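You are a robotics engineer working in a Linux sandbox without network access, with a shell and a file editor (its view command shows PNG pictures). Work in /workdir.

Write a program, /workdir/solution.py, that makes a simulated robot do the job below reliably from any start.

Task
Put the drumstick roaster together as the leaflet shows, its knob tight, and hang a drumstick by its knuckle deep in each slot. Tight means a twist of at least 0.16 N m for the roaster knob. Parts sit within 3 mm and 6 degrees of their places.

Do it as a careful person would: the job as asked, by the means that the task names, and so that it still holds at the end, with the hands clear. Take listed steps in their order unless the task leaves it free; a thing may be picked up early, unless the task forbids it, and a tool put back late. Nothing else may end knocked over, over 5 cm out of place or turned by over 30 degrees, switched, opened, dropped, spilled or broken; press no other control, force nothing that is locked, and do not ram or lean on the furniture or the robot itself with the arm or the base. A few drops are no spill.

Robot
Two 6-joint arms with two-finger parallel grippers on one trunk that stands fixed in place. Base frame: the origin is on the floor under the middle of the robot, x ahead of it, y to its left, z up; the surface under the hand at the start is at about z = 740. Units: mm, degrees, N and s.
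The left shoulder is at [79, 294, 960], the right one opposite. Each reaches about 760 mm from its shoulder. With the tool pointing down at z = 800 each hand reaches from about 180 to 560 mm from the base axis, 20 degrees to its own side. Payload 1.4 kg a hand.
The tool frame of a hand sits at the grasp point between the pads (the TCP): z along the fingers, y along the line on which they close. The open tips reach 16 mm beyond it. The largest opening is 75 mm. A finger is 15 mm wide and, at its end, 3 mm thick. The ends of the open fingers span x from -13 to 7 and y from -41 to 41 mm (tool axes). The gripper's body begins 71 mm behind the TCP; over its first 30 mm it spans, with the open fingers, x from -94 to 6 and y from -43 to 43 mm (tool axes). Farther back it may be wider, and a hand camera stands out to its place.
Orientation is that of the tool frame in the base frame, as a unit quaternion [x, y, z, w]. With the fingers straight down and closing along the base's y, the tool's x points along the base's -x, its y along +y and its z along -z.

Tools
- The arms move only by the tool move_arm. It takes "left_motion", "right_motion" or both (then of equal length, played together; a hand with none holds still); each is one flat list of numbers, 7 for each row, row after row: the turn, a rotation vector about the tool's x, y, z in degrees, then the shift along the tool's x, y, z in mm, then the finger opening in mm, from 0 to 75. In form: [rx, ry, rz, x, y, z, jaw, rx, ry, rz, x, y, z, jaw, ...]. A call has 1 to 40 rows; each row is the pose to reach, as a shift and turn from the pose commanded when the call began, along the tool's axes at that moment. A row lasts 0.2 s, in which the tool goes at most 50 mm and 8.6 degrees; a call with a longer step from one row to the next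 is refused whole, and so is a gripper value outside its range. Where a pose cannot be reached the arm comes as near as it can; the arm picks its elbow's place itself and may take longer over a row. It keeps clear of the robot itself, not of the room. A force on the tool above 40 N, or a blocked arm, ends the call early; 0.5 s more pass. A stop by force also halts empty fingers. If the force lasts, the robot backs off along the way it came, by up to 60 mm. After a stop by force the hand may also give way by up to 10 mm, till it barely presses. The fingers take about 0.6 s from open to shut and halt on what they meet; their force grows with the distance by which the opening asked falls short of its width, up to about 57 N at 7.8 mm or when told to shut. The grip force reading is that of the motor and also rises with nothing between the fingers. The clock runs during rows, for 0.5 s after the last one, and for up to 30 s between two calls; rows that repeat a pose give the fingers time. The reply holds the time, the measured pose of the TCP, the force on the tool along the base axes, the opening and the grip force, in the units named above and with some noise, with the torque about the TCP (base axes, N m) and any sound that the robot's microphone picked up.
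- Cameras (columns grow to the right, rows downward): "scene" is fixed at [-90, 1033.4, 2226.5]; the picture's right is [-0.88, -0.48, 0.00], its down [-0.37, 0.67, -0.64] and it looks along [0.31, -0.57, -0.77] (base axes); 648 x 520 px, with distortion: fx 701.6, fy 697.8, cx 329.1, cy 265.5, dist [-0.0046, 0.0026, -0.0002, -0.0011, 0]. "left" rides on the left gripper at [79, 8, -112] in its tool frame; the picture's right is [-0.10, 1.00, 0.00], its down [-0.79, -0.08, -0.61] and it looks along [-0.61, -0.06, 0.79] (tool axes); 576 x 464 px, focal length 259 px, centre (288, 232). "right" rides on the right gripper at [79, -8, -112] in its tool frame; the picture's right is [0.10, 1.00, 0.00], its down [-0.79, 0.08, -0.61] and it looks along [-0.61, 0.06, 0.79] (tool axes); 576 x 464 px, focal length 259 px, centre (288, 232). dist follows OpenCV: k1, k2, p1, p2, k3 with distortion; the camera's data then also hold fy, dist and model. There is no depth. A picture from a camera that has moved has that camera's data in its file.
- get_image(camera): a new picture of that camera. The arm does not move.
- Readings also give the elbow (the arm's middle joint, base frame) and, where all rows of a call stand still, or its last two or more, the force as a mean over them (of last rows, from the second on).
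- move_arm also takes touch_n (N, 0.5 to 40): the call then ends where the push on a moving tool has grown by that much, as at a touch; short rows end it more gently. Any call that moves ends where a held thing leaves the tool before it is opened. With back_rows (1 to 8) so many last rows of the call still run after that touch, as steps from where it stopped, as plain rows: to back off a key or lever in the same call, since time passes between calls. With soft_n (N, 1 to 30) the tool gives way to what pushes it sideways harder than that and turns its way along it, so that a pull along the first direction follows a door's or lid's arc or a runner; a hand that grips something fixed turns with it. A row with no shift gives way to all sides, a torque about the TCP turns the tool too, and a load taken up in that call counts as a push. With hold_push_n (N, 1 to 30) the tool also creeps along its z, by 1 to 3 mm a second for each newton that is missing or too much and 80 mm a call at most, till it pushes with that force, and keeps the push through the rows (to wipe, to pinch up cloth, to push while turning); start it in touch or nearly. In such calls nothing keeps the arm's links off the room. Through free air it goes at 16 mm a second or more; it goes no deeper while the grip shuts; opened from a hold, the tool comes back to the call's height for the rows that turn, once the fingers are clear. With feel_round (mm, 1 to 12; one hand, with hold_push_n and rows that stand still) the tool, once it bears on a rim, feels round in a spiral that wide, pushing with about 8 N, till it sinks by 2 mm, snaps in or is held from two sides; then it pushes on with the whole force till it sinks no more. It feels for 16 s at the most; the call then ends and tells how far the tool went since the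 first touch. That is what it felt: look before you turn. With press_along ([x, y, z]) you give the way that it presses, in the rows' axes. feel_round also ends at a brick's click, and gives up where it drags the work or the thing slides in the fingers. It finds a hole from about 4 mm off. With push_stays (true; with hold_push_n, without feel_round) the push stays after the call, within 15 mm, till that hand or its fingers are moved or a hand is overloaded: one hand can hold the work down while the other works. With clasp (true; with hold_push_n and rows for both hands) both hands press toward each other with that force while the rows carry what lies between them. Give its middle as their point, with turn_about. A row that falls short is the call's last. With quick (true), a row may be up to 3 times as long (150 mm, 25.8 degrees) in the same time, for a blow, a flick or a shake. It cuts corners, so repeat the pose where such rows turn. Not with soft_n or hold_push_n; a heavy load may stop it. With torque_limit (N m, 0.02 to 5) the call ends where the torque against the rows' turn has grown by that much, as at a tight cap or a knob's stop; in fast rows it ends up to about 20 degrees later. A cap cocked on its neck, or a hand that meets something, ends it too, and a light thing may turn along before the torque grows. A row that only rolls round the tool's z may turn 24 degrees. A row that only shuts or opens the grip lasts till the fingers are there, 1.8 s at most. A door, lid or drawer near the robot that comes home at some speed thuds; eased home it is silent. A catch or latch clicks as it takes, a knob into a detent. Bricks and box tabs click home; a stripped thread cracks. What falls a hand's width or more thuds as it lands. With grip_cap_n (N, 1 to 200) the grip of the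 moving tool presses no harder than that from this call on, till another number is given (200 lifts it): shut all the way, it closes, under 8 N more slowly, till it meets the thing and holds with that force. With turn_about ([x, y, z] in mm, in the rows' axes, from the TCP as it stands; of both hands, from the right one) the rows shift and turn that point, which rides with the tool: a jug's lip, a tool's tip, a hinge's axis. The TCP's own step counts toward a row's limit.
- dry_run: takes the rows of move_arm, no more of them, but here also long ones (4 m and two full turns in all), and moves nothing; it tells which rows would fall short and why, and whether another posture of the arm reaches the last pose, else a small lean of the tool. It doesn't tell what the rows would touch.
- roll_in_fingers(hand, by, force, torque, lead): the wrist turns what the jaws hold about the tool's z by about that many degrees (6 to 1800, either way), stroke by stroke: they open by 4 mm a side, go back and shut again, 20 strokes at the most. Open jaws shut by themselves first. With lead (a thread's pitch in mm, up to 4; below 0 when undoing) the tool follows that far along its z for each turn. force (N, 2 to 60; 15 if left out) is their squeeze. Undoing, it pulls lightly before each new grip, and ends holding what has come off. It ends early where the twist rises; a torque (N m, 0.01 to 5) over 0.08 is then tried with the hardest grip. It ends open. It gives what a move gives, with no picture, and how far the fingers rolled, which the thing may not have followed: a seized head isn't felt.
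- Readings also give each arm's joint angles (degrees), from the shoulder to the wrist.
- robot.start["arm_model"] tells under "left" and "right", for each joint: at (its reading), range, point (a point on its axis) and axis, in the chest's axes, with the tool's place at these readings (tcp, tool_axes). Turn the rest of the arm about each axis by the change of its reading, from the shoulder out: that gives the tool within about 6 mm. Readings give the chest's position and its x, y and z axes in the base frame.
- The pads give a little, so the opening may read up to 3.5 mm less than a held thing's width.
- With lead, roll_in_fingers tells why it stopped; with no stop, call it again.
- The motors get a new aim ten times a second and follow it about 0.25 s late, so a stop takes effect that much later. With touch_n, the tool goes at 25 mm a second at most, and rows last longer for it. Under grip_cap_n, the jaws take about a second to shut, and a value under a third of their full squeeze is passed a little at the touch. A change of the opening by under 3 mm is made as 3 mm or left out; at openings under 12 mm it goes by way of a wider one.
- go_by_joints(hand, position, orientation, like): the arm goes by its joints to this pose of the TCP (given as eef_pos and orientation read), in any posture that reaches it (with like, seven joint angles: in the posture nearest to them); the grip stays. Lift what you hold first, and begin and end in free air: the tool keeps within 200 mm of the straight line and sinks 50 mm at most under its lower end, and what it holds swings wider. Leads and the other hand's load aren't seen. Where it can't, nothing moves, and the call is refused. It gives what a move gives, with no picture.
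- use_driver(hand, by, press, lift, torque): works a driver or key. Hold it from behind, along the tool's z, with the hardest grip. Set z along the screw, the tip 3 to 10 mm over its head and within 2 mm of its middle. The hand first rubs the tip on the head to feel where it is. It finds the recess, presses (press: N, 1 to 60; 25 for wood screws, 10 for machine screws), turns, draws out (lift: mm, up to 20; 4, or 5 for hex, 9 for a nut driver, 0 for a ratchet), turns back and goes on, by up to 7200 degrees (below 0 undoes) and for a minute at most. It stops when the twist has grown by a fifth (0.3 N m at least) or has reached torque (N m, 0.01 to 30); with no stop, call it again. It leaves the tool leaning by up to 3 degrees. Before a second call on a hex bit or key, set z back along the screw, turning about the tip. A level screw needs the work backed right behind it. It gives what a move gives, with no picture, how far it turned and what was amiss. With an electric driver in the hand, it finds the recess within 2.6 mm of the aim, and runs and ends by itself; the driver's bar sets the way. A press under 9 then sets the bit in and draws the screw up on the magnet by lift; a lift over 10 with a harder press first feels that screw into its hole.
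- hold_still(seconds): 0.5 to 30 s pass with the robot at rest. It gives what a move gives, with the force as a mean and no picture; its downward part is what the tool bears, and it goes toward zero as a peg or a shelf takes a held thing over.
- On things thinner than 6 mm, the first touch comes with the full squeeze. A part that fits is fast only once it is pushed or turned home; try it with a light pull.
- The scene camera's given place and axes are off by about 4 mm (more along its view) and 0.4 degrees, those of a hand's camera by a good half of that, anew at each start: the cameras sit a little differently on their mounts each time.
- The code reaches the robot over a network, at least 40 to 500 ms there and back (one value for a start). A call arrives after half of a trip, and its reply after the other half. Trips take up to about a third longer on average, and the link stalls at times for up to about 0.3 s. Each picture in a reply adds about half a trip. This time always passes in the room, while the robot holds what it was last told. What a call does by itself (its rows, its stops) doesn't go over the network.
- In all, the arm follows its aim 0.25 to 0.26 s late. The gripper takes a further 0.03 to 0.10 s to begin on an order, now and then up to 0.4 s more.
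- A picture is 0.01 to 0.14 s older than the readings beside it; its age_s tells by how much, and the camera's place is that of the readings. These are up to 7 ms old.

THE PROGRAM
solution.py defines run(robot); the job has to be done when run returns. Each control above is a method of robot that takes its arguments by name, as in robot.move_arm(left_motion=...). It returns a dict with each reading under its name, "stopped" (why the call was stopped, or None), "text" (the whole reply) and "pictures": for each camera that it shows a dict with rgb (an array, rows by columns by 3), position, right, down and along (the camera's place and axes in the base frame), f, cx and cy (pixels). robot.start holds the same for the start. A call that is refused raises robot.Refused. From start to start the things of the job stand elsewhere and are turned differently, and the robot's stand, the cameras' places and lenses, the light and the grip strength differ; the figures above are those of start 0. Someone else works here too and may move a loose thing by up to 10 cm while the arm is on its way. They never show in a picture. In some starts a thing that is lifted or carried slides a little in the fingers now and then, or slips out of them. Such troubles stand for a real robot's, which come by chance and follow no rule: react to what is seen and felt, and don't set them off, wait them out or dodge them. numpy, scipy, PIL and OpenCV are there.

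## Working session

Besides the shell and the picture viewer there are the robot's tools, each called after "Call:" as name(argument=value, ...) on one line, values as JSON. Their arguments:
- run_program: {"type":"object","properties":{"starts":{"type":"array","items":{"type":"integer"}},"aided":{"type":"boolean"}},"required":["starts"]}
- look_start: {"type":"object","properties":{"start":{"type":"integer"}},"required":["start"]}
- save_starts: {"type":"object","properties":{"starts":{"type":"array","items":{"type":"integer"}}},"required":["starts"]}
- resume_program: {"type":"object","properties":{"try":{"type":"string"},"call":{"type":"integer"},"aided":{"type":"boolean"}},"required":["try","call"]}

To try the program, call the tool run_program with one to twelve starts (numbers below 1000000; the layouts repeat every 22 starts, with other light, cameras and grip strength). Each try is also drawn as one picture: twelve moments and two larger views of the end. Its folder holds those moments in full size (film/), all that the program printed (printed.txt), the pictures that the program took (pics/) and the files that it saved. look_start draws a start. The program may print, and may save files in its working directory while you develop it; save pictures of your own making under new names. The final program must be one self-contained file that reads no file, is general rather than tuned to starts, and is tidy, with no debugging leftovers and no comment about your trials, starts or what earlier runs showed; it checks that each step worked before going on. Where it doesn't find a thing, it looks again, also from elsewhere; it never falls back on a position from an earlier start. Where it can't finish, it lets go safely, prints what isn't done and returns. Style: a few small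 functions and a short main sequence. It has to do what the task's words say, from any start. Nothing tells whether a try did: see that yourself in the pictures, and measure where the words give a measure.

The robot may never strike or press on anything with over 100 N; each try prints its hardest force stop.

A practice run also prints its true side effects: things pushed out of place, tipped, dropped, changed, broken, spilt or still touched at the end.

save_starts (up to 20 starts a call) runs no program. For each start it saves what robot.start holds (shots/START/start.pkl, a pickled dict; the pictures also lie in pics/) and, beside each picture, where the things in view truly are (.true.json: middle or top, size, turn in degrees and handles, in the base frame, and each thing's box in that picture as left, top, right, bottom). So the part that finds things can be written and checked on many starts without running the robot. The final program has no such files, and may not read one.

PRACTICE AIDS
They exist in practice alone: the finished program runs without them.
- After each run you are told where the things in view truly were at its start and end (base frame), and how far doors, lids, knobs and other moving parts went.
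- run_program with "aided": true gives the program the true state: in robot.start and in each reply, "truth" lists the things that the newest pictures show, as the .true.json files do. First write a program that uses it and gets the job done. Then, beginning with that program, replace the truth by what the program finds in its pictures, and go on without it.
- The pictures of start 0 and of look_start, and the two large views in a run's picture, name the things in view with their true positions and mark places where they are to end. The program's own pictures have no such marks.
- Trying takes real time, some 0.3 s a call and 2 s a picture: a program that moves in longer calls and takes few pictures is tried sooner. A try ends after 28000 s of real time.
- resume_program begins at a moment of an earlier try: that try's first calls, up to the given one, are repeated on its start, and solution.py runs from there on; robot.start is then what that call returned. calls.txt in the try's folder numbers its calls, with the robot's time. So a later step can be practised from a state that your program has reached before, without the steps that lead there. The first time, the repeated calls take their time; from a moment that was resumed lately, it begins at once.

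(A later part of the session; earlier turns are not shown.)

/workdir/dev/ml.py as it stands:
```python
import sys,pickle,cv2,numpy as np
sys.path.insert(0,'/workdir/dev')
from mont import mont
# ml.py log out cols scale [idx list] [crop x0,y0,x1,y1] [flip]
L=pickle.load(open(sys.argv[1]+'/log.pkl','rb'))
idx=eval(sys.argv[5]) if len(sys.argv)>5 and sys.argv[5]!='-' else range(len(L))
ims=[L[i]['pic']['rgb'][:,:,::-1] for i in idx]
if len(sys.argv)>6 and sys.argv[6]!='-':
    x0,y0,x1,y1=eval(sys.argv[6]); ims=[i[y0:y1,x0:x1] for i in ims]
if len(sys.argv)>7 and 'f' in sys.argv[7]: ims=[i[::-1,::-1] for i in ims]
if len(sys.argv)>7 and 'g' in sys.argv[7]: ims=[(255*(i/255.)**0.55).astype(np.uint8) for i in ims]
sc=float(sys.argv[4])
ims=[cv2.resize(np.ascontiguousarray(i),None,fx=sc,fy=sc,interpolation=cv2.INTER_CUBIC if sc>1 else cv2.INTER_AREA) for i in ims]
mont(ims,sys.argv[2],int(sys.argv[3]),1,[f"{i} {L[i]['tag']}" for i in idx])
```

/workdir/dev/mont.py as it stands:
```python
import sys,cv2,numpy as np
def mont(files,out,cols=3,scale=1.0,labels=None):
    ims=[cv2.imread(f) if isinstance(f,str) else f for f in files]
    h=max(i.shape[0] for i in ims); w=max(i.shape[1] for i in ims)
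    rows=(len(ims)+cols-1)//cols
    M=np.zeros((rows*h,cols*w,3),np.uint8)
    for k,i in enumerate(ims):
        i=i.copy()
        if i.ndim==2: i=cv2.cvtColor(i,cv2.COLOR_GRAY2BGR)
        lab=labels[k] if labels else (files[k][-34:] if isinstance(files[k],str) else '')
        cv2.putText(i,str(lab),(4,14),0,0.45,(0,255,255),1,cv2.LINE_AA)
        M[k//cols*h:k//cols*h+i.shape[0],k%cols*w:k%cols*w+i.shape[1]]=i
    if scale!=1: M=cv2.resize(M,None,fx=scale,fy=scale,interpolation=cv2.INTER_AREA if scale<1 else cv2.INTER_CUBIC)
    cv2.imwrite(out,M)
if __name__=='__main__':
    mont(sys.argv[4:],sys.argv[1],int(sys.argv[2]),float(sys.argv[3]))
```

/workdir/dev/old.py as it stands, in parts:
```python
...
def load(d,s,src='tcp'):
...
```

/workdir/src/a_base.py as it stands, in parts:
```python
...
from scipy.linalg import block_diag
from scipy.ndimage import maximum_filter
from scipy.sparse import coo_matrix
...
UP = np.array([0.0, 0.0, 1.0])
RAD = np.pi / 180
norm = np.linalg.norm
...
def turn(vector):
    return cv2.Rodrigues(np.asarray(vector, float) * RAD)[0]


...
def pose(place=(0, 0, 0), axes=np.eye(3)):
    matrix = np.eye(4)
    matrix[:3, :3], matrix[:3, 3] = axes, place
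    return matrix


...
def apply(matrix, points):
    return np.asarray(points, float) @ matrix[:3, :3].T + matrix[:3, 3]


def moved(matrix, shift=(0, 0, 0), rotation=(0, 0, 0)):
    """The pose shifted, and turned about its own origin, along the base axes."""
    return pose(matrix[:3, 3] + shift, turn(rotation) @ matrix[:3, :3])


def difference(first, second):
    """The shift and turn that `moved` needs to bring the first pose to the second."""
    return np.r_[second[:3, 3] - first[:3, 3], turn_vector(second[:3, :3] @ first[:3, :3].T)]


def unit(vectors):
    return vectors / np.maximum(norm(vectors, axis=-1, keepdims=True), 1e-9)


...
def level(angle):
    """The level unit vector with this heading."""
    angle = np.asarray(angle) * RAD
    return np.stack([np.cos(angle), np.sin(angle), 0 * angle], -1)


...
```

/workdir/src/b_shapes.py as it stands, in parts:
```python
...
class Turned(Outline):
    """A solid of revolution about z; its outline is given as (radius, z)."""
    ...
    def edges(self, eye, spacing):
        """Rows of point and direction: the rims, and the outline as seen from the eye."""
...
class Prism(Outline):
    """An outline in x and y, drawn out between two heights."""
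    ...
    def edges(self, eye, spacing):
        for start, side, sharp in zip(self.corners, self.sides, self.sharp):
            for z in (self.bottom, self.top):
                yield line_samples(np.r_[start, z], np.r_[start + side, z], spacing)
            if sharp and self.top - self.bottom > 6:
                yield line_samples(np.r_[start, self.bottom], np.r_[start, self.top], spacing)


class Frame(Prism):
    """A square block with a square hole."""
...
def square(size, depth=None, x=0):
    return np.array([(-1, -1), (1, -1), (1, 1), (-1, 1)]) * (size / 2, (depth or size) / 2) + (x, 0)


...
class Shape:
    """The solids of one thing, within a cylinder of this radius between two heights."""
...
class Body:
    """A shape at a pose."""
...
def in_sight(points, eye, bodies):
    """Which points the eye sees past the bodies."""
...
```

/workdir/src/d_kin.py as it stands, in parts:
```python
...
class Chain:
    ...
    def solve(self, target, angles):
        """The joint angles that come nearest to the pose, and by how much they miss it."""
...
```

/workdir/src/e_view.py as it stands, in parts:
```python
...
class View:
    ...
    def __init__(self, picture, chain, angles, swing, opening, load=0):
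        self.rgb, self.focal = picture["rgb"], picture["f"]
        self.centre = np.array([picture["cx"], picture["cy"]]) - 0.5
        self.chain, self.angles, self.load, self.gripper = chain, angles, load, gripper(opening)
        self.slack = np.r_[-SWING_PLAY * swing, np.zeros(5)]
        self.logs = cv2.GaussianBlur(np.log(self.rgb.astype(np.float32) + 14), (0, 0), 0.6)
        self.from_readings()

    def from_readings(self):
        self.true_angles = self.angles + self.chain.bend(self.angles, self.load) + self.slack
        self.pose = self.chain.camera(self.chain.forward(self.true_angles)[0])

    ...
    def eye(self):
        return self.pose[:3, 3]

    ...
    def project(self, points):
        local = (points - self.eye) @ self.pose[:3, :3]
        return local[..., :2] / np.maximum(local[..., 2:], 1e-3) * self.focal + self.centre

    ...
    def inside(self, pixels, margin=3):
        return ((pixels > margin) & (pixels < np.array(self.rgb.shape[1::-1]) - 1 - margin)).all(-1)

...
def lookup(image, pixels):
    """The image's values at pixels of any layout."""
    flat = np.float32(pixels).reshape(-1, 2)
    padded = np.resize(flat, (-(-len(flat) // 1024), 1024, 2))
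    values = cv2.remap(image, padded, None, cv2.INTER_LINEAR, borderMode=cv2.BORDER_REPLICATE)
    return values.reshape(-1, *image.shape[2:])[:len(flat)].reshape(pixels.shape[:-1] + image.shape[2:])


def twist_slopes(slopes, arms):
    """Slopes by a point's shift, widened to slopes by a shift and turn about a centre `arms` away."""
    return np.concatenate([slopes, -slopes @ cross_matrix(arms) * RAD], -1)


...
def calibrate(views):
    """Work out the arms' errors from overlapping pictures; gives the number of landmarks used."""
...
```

View /workdir/viz/m1.png

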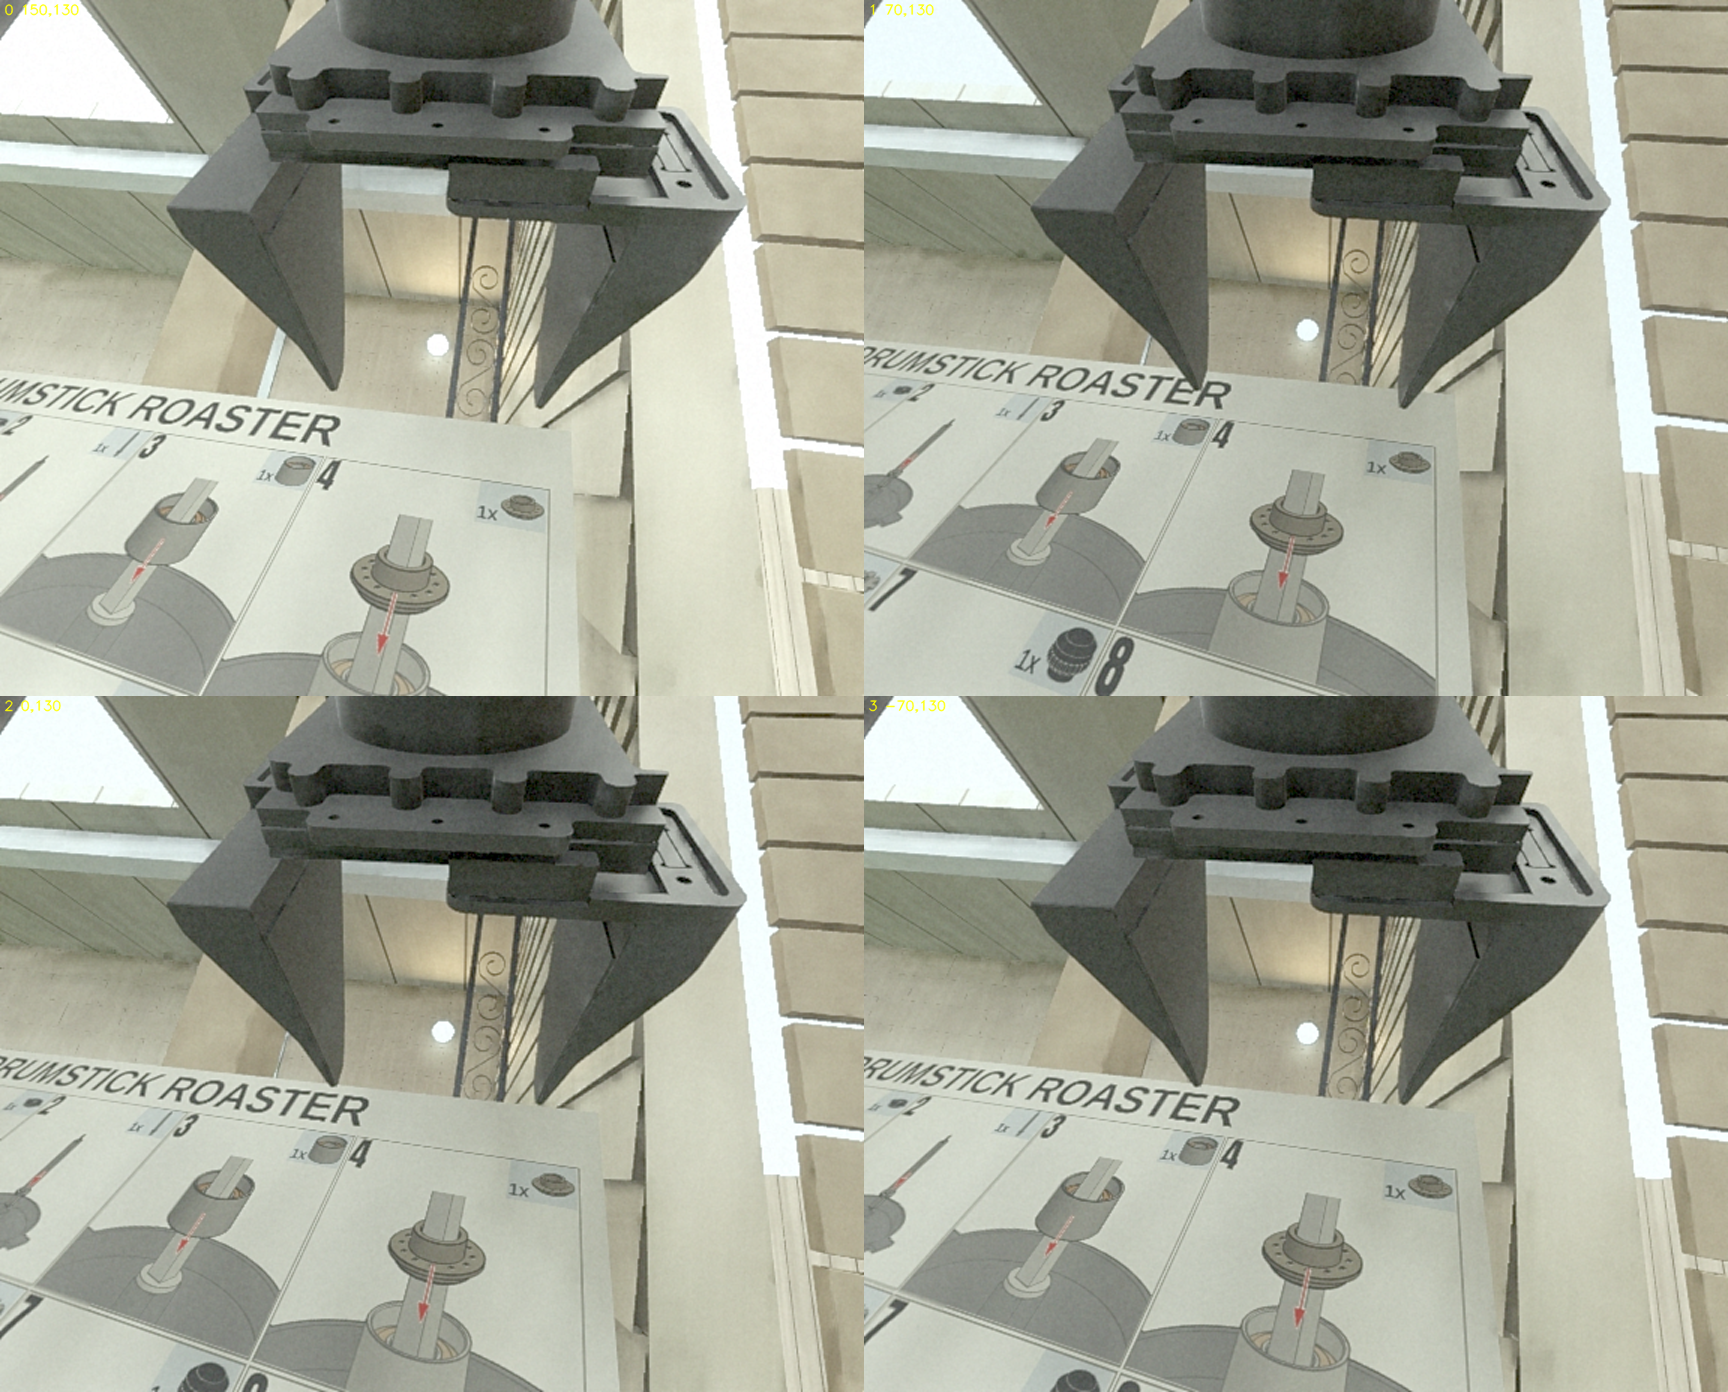

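```bash
cd /workdir; cat > src/f_fit.py <<'E'
# ---------------------------------------------------------------- fitting shapes to pictures

VIEW_SPREAD = np.repeat([0.5, 0.12], 3)
DICE = np.random.default_rng(1)


class Trace:
    """The edges that a view should show of a body, and the contrast found across each."""
    STEP = 0.5

    def __init__(self, view, body, scenery, reach):
        points, directions = body.edges(view.eye, max(1.5, 3 * norm(view.eye - body.middle) / view.focal))
        keep = view.inside(view.project(points))
        keep[keep] = in_sight(points[keep], view.eye, [body, view.hand] + [b for b in scenery if b is not body])
        self.view, self.points = view, points[keep]
        self.pixels, slopes = view.project(self.points), view.slopes(self.points)
        along = unit((slopes @ directions[keep, :, None])[..., 0])
        self.normals = along[:, ::-1] * (1, -1)
        across = self.normals[:, None] @ slopes
        self.by_body = twist_slopes(across, self.points - body.place)[:, 0]
        self.by_view = -twist_slopes(across, self.points - view.eye)[:, 0]
        self.offsets = np.arange(-reach, reach + 0.1, self.STEP)
        wider = np.arange(-reach - 0.5, reach + 0.6, self.STEP)[:, None]
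        strip = self.pixels[:, None] + wider * self.normals[:, None]
        colours = sum(lookup(view.logs, strip + shift * along[:, None]) for shift in (-1.3, 0, 1.3)) / 3
        self.change = colours[:, 2:] - colours[:, :-2]
        self.contrast = np.hypot(self.change.mean(2), 0.7 * self.change.std(2))
        self.strength = self.contrast ** 2 / (self.contrast ** 2 + 0.035 ** 2)

    def nearest(self, expected, width):
        """The offset and the strength of the best edge near each expected offset."""
        inner, rows = self.contrast[:, 1:-1], np.arange(len(self.contrast))
        peaks = (inner >= self.contrast[:, :-2]) & (inner > self.contrast[:, 2:])
        worth = peaks * np.sqrt(inner) * np.exp(-0.5 * ((self.offsets[1:-1] - expected[:, None]) / width) ** 2)
        best = worth.argmax(1) + 1
        before, top, after = (self.contrast[rows, best + k] for k in (-1, 0, 1))
        fine = np.clip((after - before) / np.maximum(4 * top - 2 * (before + after), 1e-6), -0.5, 0.5)
        return self.offsets[best] + fine * self.STEP, self.strength[rows, best] * peaks.any(1)

    def support(self):
        """For each point, how well an edge in the picture bears it out."""
        offset, strength = self.nearest(np.zeros(len(self.points)), 1)
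        return strength * np.exp(-0.5 * (offset / 0.7) ** 2)


def search(body, views, scenery, spread):
    """Move the body, within the spread (a 6 x 6 root), to where its edges meet the most contrast."""
    nearest = min(norm(v.eye - body.middle) / v.focal for v in views)
    wander = norm(spread[:3], 2) + norm(spread[3:], 2) * RAD * body.shape.reach
    traces = [Trace(v, body, scenery, int(np.clip(2.5 * wander / nearest, 4, 40))) for v in views]
    slopes = np.vstack([t.by_body for t in traces]) @ spread / Trace.STEP
    if len(slopes) < 10:
        return
    some = DICE.permutation(len(slopes))[:400]
    strength, slopes = np.vstack([np.sqrt(t.strength * np.minimum(t.contrast / 0.15, 1)) for t in traces])[some], slopes[some]
    width, size = strength.shape[1], max(np.median(norm(slopes, axis=1)), 1)
    tries = np.vstack([np.zeros(6), DICE.normal(size=(3000, 6)) * 1.2])
    for blur in np.geomspace(max(size / 4, 1.5), 1, 5):
        table = gaussian_filter1d(strength, blur) - 0.7 * gaussian_filter1d(strength, 4 * blur + 4)
        table[:, [0, -1]] = 0
        index = np.clip(np.float32(tries) @ np.float32(slopes.T) + width / 2, 0, width - 1).astype(np.int32)
        scores = table.ravel()[index + np.arange(len(slopes)) * width].mean(1) - 0.002 * (tries ** 2).sum(1)
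        best = tries[np.argsort(-scores)[:30]]
        shape = np.linalg.cholesky(np.linalg.inv(slopes.T @ slopes / len(slopes) / blur ** 2 + 4 * np.eye(6)))
        tries = np.vstack([best, np.repeat(best, 40, 0) + 0.6 * DICE.normal(size=(1200, 6)) @ shape.T])
    change = spread @ best[0]
    body.pose = moved(body.pose, change[:3], change[3:])


def refine(bodies, views, scenery, priors):
    """Fit the bodies, and a small own error of each view, to the edges nearest to them."""
    origins, count = [v.pose for v in views], len(bodies)
    things, means = [*bodies, *views], [mean for mean, _ in priors] + origins
    trust = block_diag(*[np.linalg.inv(root @ root.T) for _, root in priors], *[np.diag(v.spread ** -2.0) for v in views])
    for widths in ((2, 1.6, 1.3), (1.2, 1, 0.9, 0.8)):
        traces, slopes = [], []
        for (i, body), (j, view) in itertools.product(enumerate(bodies), enumerate(views, count)):
            traces.append(Trace(view, body, scenery + bodies, 5))
            slopes.append(np.zeros((len(traces[-1].points), 6 * len(things))))
            slopes[-1][:, 6 * i:6 * i + 6], slopes[-1][:, 6 * j:6 * j + 6] = traces[-1].by_body, traces[-1].by_view
        state = np.concatenate([difference(mean, thing.pose) for mean, thing in zip(means, things)])
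        change, stacked = np.zeros(len(state)), np.vstack(slopes)
        for width in widths:
            offsets, strengths = np.hstack([t.nearest(s @ change, width) for t, s in zip(traces, slopes)])
            weights = strengths / (1 + ((offsets - stacked @ change) / (0.5 * width)) ** 2) ** 2
            stiffness = stacked.T * weights @ stacked + trust
            change = np.linalg.solve(stiffness, stacked.T * weights @ offsets - trust @ state)
        for thing, step in zip(things, change.reshape(-1, 6)):
            thing.pose = moved(thing.pose, step[:3], step[3:])
    doubt = np.linalg.inv(stiffness)
    for i, body in enumerate(bodies):
        support = np.concatenate([Trace(v, body, scenery + bodies, 3).support() for v in views])
        body.support, body.shown = support.sum() / (len(support) + 10), len(support)
        body.doubt = doubt[6 * i:6 * i + 6, 6 * i:6 * i + 6]
    for view, origin in zip(views, origins):
        view.fitted, view.pose = view.pose, origin
E
python - <<'E'
import re
p='/workdir/src/a_base.py'; s=open(p).read(); s=s.replace('import maximum_filter','import gaussian_filter1d, maximum_filter'); open(p,'w').write(s)
p='/workdir/src/e_view.py'; s=open(p).read()
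s=s.replace("        self.from_readings()\n\n    def from_r","        self.spread = VIEW_SPREAD\n        self.from_readings()\n\n    def from_r")
s=s.replace('''    flat = np.float32(pixels).reshape(-1, 2)
    padded = np.resize(flat, (-(-len(flat) // 1024), 1024, 2))''','''    flat = np.float32(pixels).reshape(-1, 2)
    padded = np.resize(flat, (len(flat) // 1024 + 1, 1024, 2))''')
open(p,'w').write(s)
E
cat >> dev/old.py <<'E'
def draw(view,bodies,around=None,size=None,out=420,scenery=(),fitted=True,plain=False):
    keep=view.pose
    if fitted and hasattr(view,'fitted'): view.pose=view.fitted
    b=bodies[0]; c=view.project(b.middle if around is None else np.array(around,float)); r=size or b.shape.reach*1.1
    r=r*view.focal/max(20,((b.middle if around is None else around)-view.eye)@view.pose[:3,2]); k=out/(2*r)
    M=np.array([[-k,0,out/2+k*c[0]],[0,-k,out/2+k*c[1]]])
    im=cv2.warpAffine(view.rgb[:,:,::-1].copy(),M,(out,out),flags=cv2.INTER_CUBIC); im=(255*(im/255.)**0.6).astype(np.uint8)
    for b in ([] if plain else bodies):
        t=Trace(view,b,[*scenery,*bodies],3)
        for p,s in zip(t.pixels,t.support()):
            q=M@np.r_[p,1]; cv2.circle(im,(int(q[0]*16),int(q[1]*16)),18,(0,255,255) if s>0.35 else (255,0,255),-1,cv2.LINE_AA,4)
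    view.pose=keep
    return im
def root(*a): return np.diag(np.array(a,float))
E
cat > dev/t4.py <<'E'
from old import *
import os
V,ch=load('runs/007_start0',0,'cam')
if not os.path.exists('viz/cal7.pkl'):
    calibrate([v for v in V if v.i>12]); pickle.dump({k:c.errors for k,c in ch.items()},open('viz/cal7.pkl','wb'))
for k,e in pickle.load(open('viz/cal7.pkl','rb')).items(): ch[k].errors=e
for v in V: v.from_readings()
T={'pan':(PAN,(536,16,740),-94,range(13,17)),'cup':(CUP,(365,111,740),0,range(17,22)),'tube':(TUBE,(362,-116,740),0,range(22,29)),'knob':(KNOB,(421,-210,740),0,range(29,35)),'wheel':(WHEEL,(550,-230,752),-90,range(35,38)),'lid':(LID,(415,-439,740),0,range(38,41))}
ims=[]
for n in sys.argv[1].split(','):
    sh,p,yaw,idx=T[n]; vs=[v for v in V if v.i in idx]
    b=Body(sh,pose(p,turn(UP*yaw))); t=time.time(); P=b.pose
    R=root(8,8,2,.1,.1,2 if n in('pan','wheel') else .01)
    search(b,vs,[],R); search(b,vs,[],R/3); refine([b],vs,[],[(P,R)])
    print(n,difference(P,b.pose),b.support,b.shown,np.sqrt(np.diag(b.doubt)),time.time()-t)
    ims+=[draw(v,[b],out=480) for v in vs[:3]]
mont(ims,'viz/m1.png',3)
E
python dev/t4.py cup,tube,knob,lid
```

```text
cup [ 2.64  1.21 -3.8   0.03  0.01 -0.  ] 0.5053469126243726 1747 [0.29 0.3  0.28 0.08 0.08 0.01] 0.22598600387573242
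tube [ 4.44 -0.63 -4.84  0.09  0.12  0.  ] 0.690797972792675 1195 [0.26 0.27 0.29 0.07 0.08 0.01] 0.21325063705444336
knob [ 2.21  0.23 -3.32 -0.    0.    0.  ] 0.5844187038136114 609 [0.34 0.28 0.39 0.1  0.1  0.01] 0.16364407539367676
lid [ 3.33  0.42 -5.95  0.    0.02 -0.  ] 0.6260042245462648 863 [0.37 0.36 0.4  0.09 0.09 0.01] 0.14516377449035645
```

View /workdir/viz/m1.png

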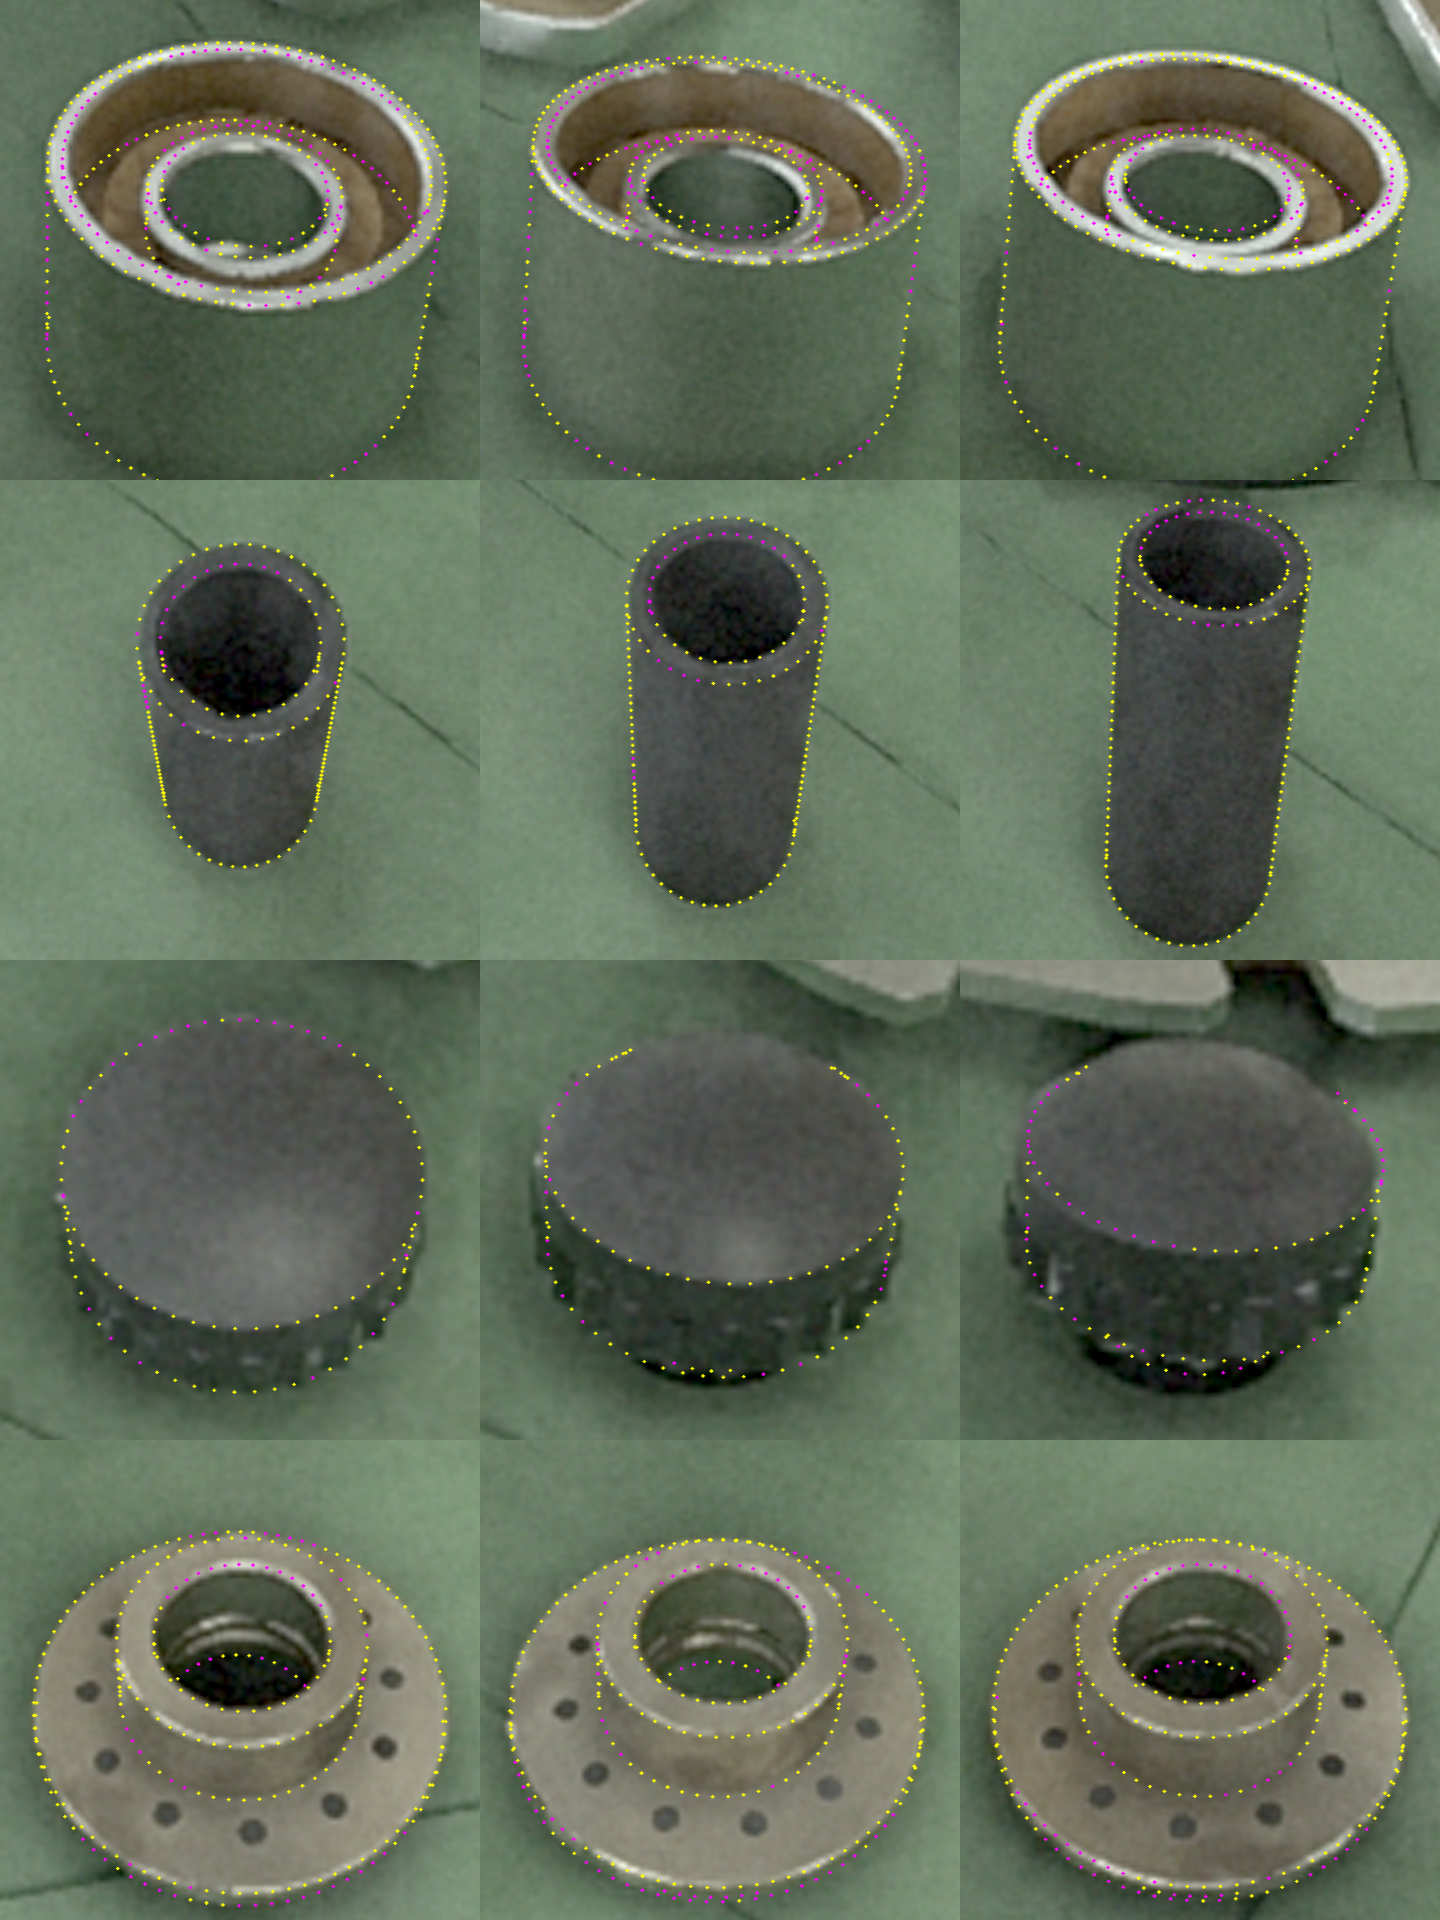

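```bash
cd /workdir; sed -i 's/ims+=\[draw(v,\[b\],out=480) for v in vs\[:3\]\]/ims+=[draw(v,[b],out=620) for v in vs[:2]]+[draw(v,[b],out=620,around=b.place+UP*(25 if n=="pan" else 10),size=30) for v in vs[1:2]]/' dev/t4.py; python dev/t4.py pan,wheel
```

```text
pan [ 1.39 -0.71 -4.37  0.1   0.05 -0.36] 0.4680886814258912 3324 [0.31 0.32 0.28 0.06 0.06 0.12] 0.540118932723999
wheel [ 2.28 -0.36 -6.21  0.06  0.45 -0.02] 0.6270585783159002 2111 [0.32 0.34 0.32 0.06 0.06 0.08] 0.342470645904541
```

View /workdir/viz/m1.png

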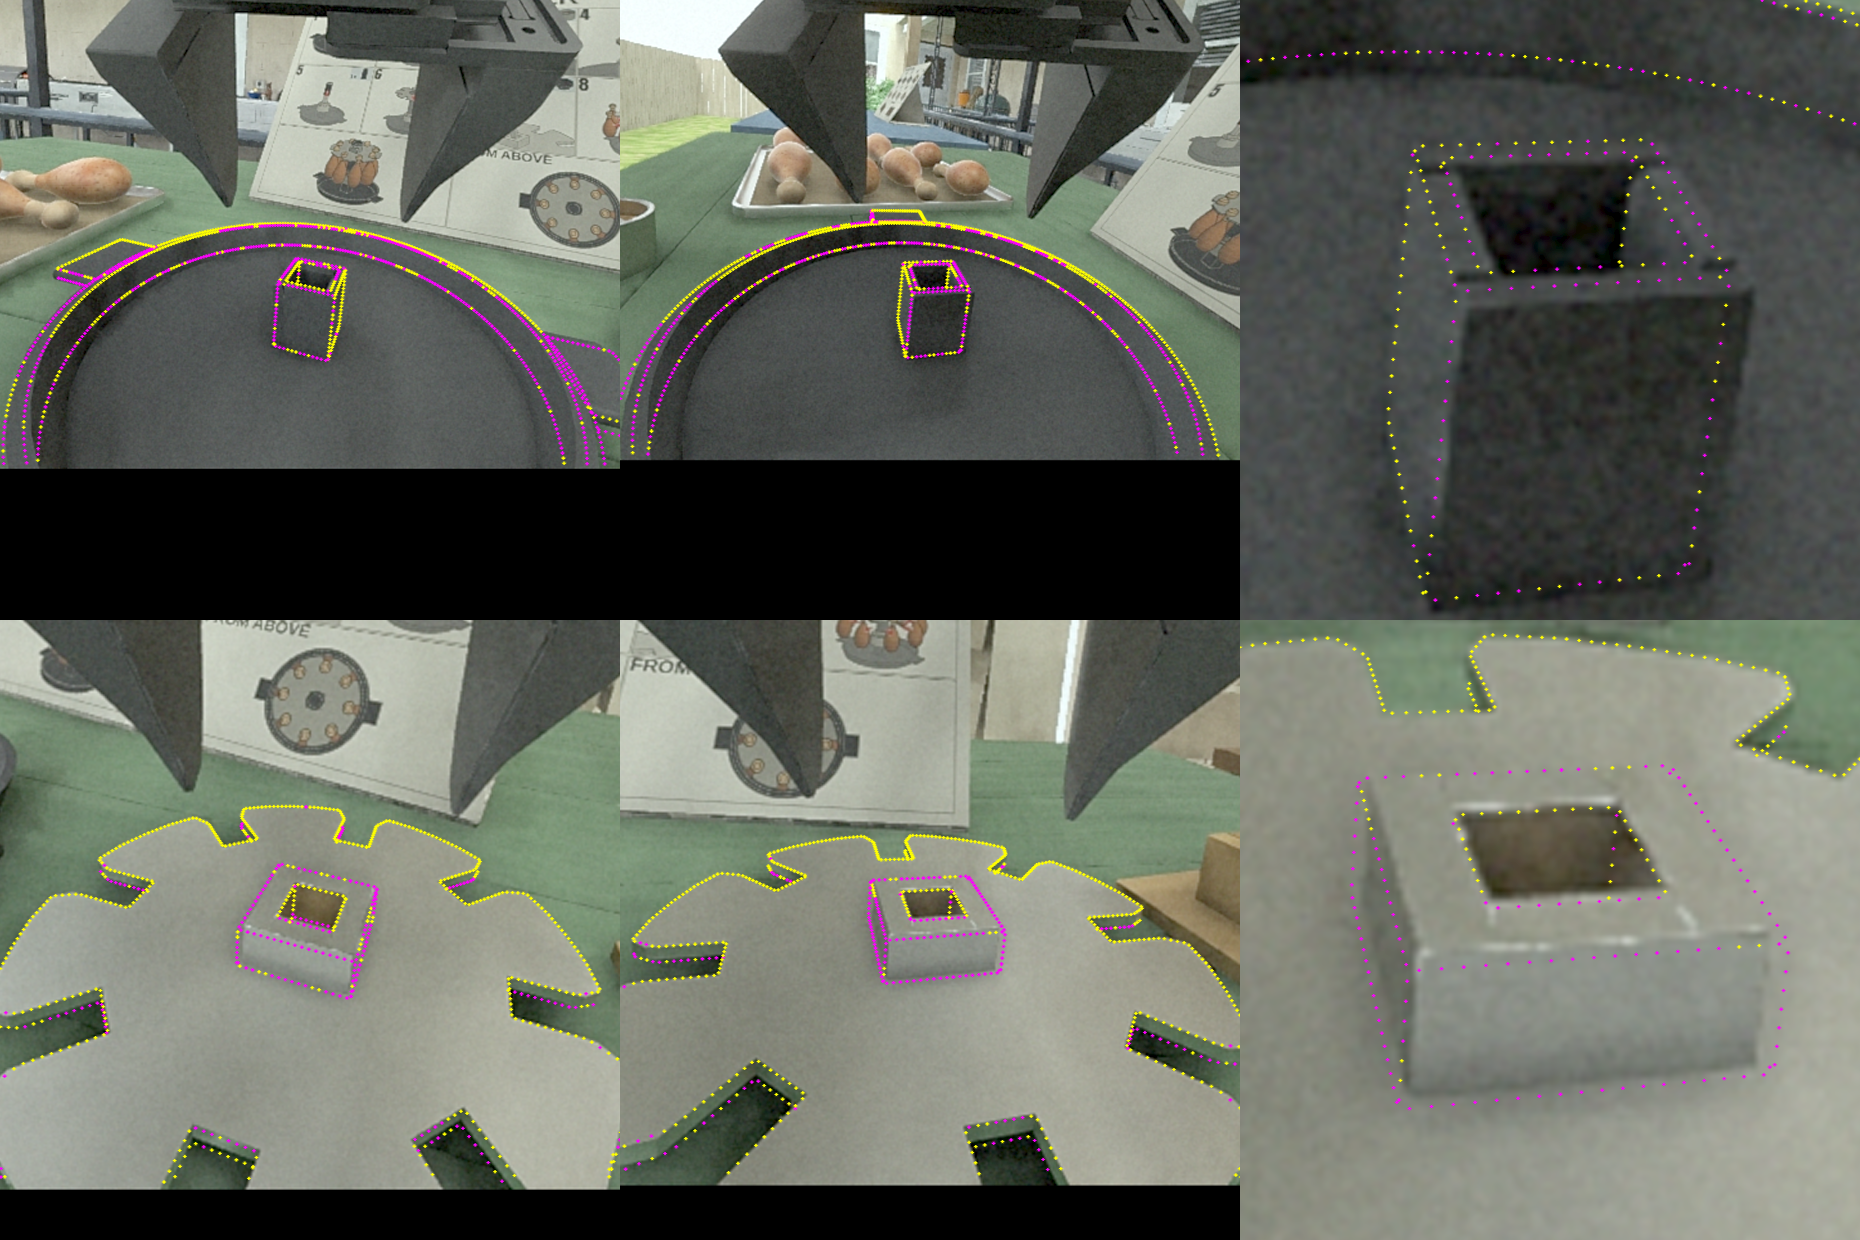

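```bash
cd /workdir; cat > dev/dims.py <<'E'
from old import *
def optimise(make,params,bodies_views,R,rounds=4,span=(2.5,1.5,0.8,0.5),fixed=()):
    for rd in range(rounds):
        for b,vs in bodies_views:
            b.shape=make(**params); refine([b],vs,[],[(b.pose,R)])
        def score(p):
            sh=make(**p); tot=0;n=0
            for b,vs in bodies_views:
              for v in vs:
                keep=v.pose; v.pose=v.fitted
                t=Trace(v,Body(sh,b.pose),[],1); v.pose=keep
                tot+=np.sqrt(t.contrast[:,2]).sum(); n+=len(t.points)
            return tot/n
        for k in params:
            if k in fixed: continue
            xs=params[k]+np.linspace(-1,1,9)*span[rd]; ys=np.array([score({**params,k:x}) for x in xs])
            i=np.clip(ys.argmax(),1,7); a,m,c=ys[i-1:i+2]
            params[k]=round(float(xs[i]+np.clip((c-a)/max(4*m-2*a-2*c,1e-9),-1,1)*(xs[1]-xs[0])),2)
        print(params,round(b.support,3),b.place,flush=True)
    for b,vs in bodies_views: b.shape=make(**params)
    return params
E
cat > dev/t5.py <<'E'
from dims import *
V,ch=load('runs/007_start0',0,'cam')
for k,e in pickle.load(open('viz/cal7.pkl','rb')).items(): ch[k].errors=e
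for v in V: v.from_readings()
def pan(ri=100,rf=95,zf=6,zr=20,rb=103,so=25,si=20,zs=35,hw=40,ht=4):
    return Shape("pan",130,36,Turned([(-9,0),(rb,0),(105,zr),(ri,zr),(rf,zf),(-9,zf)]),Prism(square(24,hw,116),zr-ht,zr),Prism(square(24,hw,-116),zr-ht,zr),Frame(so,si,zf,zs))
def wheel(t=4,ho=32,hi=17,r0=60,w=7.5,r1=79,w2=11.5):
    half=[(r0,w),(r1,w),(np.sqrt(87**2-w2**2),w2),(84.2,22.5)]
    tooth=[(x,-y) for x,y in half[::-1]]+half+[87*level(22.5)[:2]]
    return Shape('w',87,18,Prism(np.vstack([np.array(tooth)@turn(UP*45*k)[:2,:2].T for k in range(8)]),0,t),Frame(ho,hi,t,18))
def cup(ri=25.3,zc=14,so=14,si=11.7,zs=24):
    return Shape('c',28,32,Turned([(si,0),(28,0),(28,32),(ri,32),(ri,zc),(so,zc),(so,zs),(si,zs)]))
def lid(ri=12,rc=17,z1=6,z2=9):
    return Shape('l',29,21,Turned([(ri,0),(25,0),(25,z1),(29,z1),(29,z2),(rc,z2),(rc,21),(ri,21)]))
def tube(ri=12,ro=15.5): return Shape('t',15.5,70,Turned([(ri,0),(ro,0),(ro,70),(ri,70)]))
def knob(rn=11,zn=8,rb=18.5,rt=18.3,zt=20,z1=24):
    return Shape('k',19,26,Turned([(-9,0),(rn,0),(rn,zn),(rb,zn),(rt,zt),(10,z1),(4,25.7),(-9,25.7)]))
T={'pan':(pan,(537,15,736),-94,range(13,17)),'cup':(cup,(367.6,112,736),0,range(17,22)),'tube':(tube,(366.4,-116.6,735),0,range(22,29)),'knob':(knob,(423,-210,736.5),0,range(29,35)),'wheel':(wheel,(552,-230,746.5),-90,range(35,38)),'lid':(lid,(418.3,-438.6,734),0,range(38,41))}
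import inspect
ims=[]
for n in sys.argv[1].split(','):
    mk,p,yaw,idx=T[n]; vs=[v for v in V if v.i in idx]; P={k:v.default for k,v in inspect.signature(mk).parameters.items()}
    b=Body(mk(),pose(p,turn(UP*yaw))); R=root(2,2,2,.3,.3,1 if n in('pan','wheel') else .01); search(b,vs,[],R)
    print(n); optimise(mk,P,[(b,vs)],R)
    ims+=[draw(v,[b],out=480) for v in vs[:2]]+[draw(v,[b],out=480,around=b.place+UP*(25 if n=="pan" else 10),size=30) for v in vs[2:3]]
mont(ims,sys.argv[2],3)
E
(python dev/t5.py pan,cup viz/m1.png > /tmp/a.txt &  python dev/t5.py wheel,lid,tube,knob viz/m2.png; wait; cat /tmp/a.txt)
```

```text
wheel
{'t': 4.03, 'ho': 31.74, 'hi': 16.39, 'r0': 59.78, 'w': 7.47, 'r1': 81.19, 'w2': 11.58} 0.765 [ 551.96 -230.35  746.18]
{'t': 4.04, 'ho': 31.69, 'hi': 16.38, 'r0': 59.71, 'w': 7.5, 'r1': 81.32, 'w2': 11.64} 0.822 [ 551.92 -230.34  746.15]
{'t': 4.05, 'ho': 31.67, 'hi': 16.25, 'r0': 59.69, 'w': 7.5, 'r1': 81.37, 'w2': 11.78} 0.827 [ 551.88 -230.35  746.16]
{'t': 4.06, 'ho': 31.67, 'hi': 16.26, 'r0': 59.68, 'w': 7.5, 'r1': 81.31, 'w2': 11.76} 0.827 [ 551.86 -230.36  746.17]
lid
{'ri': 11.54, 'rc': 17.05, 'z1': 7.19, 'z2': 8.89} 0.63 [ 418.32 -438.58  733.76]
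{'ri': 11.54, 'rc': 16.99, 'z1': 7.37, 'z2': 8.97} 0.699 [ 418.16 -438.49  733.87]
{'ri': 11.53, 'rc': 16.96, 'z1': 7.39, 'z2': 9.03} 0.707 [ 418.16 -438.48  733.87]
{'ri': 11.53, 'rc': 16.94, 'z1': 7.46, 'z2': 8.97} 0.709 [ 418.15 -438.47  733.85]
tube
{'ri': 11.64, 'ro': 15.46} 0.766 [ 366.39 -116.09  734.72]
{'ri': 11.58, 'ro': 15.42} 0.785 [ 366.3  -116.19  734.68]
{'ri': 11.56, 'ro': 15.39} 0.778 [ 366.19 -116.32  734.8 ]
{'ri': 11.53, 'ro': 15.37} 0.776 [ 366.1  -116.4   734.93]
knob
{'rn': 12.66, 'zn': 8.24, 'rb': 18.62, 'rt': 18.53, 'zt': 20.09, 'z1': 25.0} 0.522 [ 423.34 -209.73  736.95]
{'rn': 12.7, 'zn': 8.34, 'rb': 18.59, 'rt': 18.66, 'zt': 20.08, 'z1': 25.19} 0.589 [ 423.4  -209.77  737.1 ]
{'rn': 12.74, 'zn': 8.29, 'rb': 18.58, 'rt': 18.7, 'zt': 20.02, 'z1': 25.49} 0.61 [ 423.61 -209.65  736.92]
{'rn': 12.74, 'zn': 8.19, 'rb': 18.51, 'rt': 18.75, 'zt': 20.01, 'z1': 25.43} 0.62 [ 423.71 -209.58  736.86]
pan
{'ri': 100.09, 'rf': 92.53, 'zf': 3.5, 'zr': 20.01, 'rb': 101.12, 'so': 27.5, 'si': 19.32, 'zs': 34.92, 'hw': 40.06, 'ht': 3.77} 0.499 [537.97  15.86 735.62]
{'ri': 99.95, 'rf': 92.71, 'zf': 3.58, 'zr': 20.02, 'rb': 100.0, 'so': 26.96, 'si': 19.87, 'zs': 34.68, 'hw': 41.14, 'ht': 3.67} 0.601 [538.3   15.84 735.67]
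{'ri': 99.96, 'rf': 92.72, 'zf': 3.54, 'zr': 20.12, 'rb': 99.4, 'so': 27.02, 'si': 19.77, 'zs': 34.51, 'hw': 41.9, 'ht': 4.3} 0.644 [538.35  16.09 735.74]
{'ri': 99.93, 'rf': 92.79, 'zf': 3.47, 'zr': 20.13, 'rb': 99.03, 'so': 27.05, 'si': 19.75, 'zs': 34.41, 'hw': 41.87, 'ht': 4.57} 0.683 [538.2   16.25 735.71]
cup
{'ri': 24.92, 'zc': 12.64, 'so': 14.7, 'si': 11.81, 'zs': 23.62} 0.611 [367.28 112.48 736.25]
{'ri': 24.86, 'zc': 11.14, 'so': 14.79, 'si': 11.49, 'zs': 23.44} 0.663 [367.25 112.57 736.27]
{'ri': 24.86, 'zc': 10.34, 'so': 14.92, 'si': 11.43, 'zs': 23.48} 0.679 [367.24 112.69 736.21]
{'ri': 24.78, 'zc': 9.84, 'so': 14.91, 'si': 11.44, 'zs': 23.41} 0.683 [367.25 112.74 736.19]
```

View /workdir/viz/m1.png

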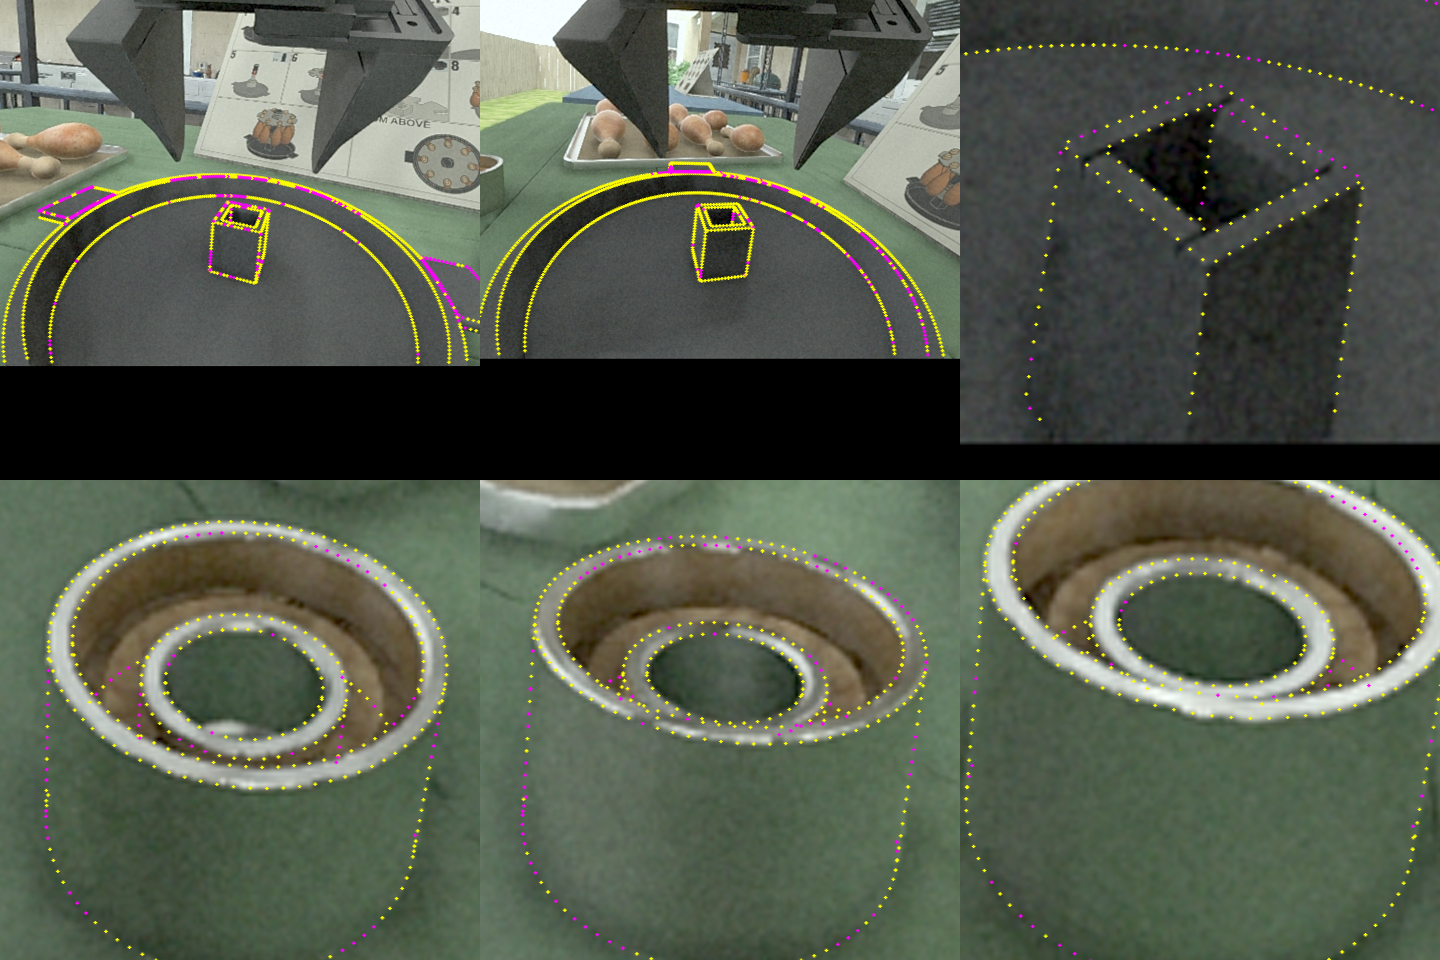

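```bash
cd /workdir; cat > dev/t6.py <<'E'
from old import *
V,ch=load('runs/007_start0',0,'cam')
L=pickle.load(open('runs/007_start0/log.pkl','rb'))
print([(i,l['tag'],l['cam'],l['r']['left_grip_width'],l['r']['right_grip_width']) for i,l in enumerate(L[:13])])
for k,e in pickle.load(open('viz/cal7.pkl','rb')).items(): ch[k].errors=e
for v in V: v.from_readings()
ims=[]
for v in V:
    if v.i in (15,):
        im=cv2.resize(v.rgb[::-1,::-1,::-1][60:290,90:520].copy(),None,fx=4,fy=4,interpolation=cv2.INTER_CUBIC); im=(255*(im/255.)**0.5).astype(np.uint8)
        h=v.hand
        for s in h.shape.solids[:2]:
            for k,p in enumerate(v.project(apply(h.pose,s.corners))):
                q=((575-p[0]-90+.5)*4,(463-p[1]-60+.5)*4); cv2.circle(im,(int(q[0]),int(q[1])),3,(0,0,255),-1); cv2.putText(im,str(k),(int(q[0])+4,int(q[1])),0,.5,(0,255,255))
        cv2.imwrite('viz/m1.png',im)
E
python dev/t6.py; python dev/ml.py runs/007_start0 viz/m2.png 3 1 "range(1,13)" - fg
```

```text
[(0, 'scene', 'scene', 75.0, 75.0), (1, 'gripper', 'right', 75.0, 75.0), (2, 'left', 'left', 75.0, 75.0), (3, 'gripper', 'right', 75.0, 75.0), (4, 'left', 'left', 0.0, 75.0), (5, 'gripper', 'right', 75.0, 75.0), (6, 'left', 'left', 75.0, 75.0), (7, 'gripper', 'right', 75.0, 75.0), (8, 'left', 'left', 19.8, 75.0), (9, 'gripper', 'right', 75.0, 75.0), (10, 'left', 'left', 75.0, 75.0), (11, 'gripper', 'right', 75.0, 75.0), (12, 'left', 'left', 75.0, 75.0)]
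```

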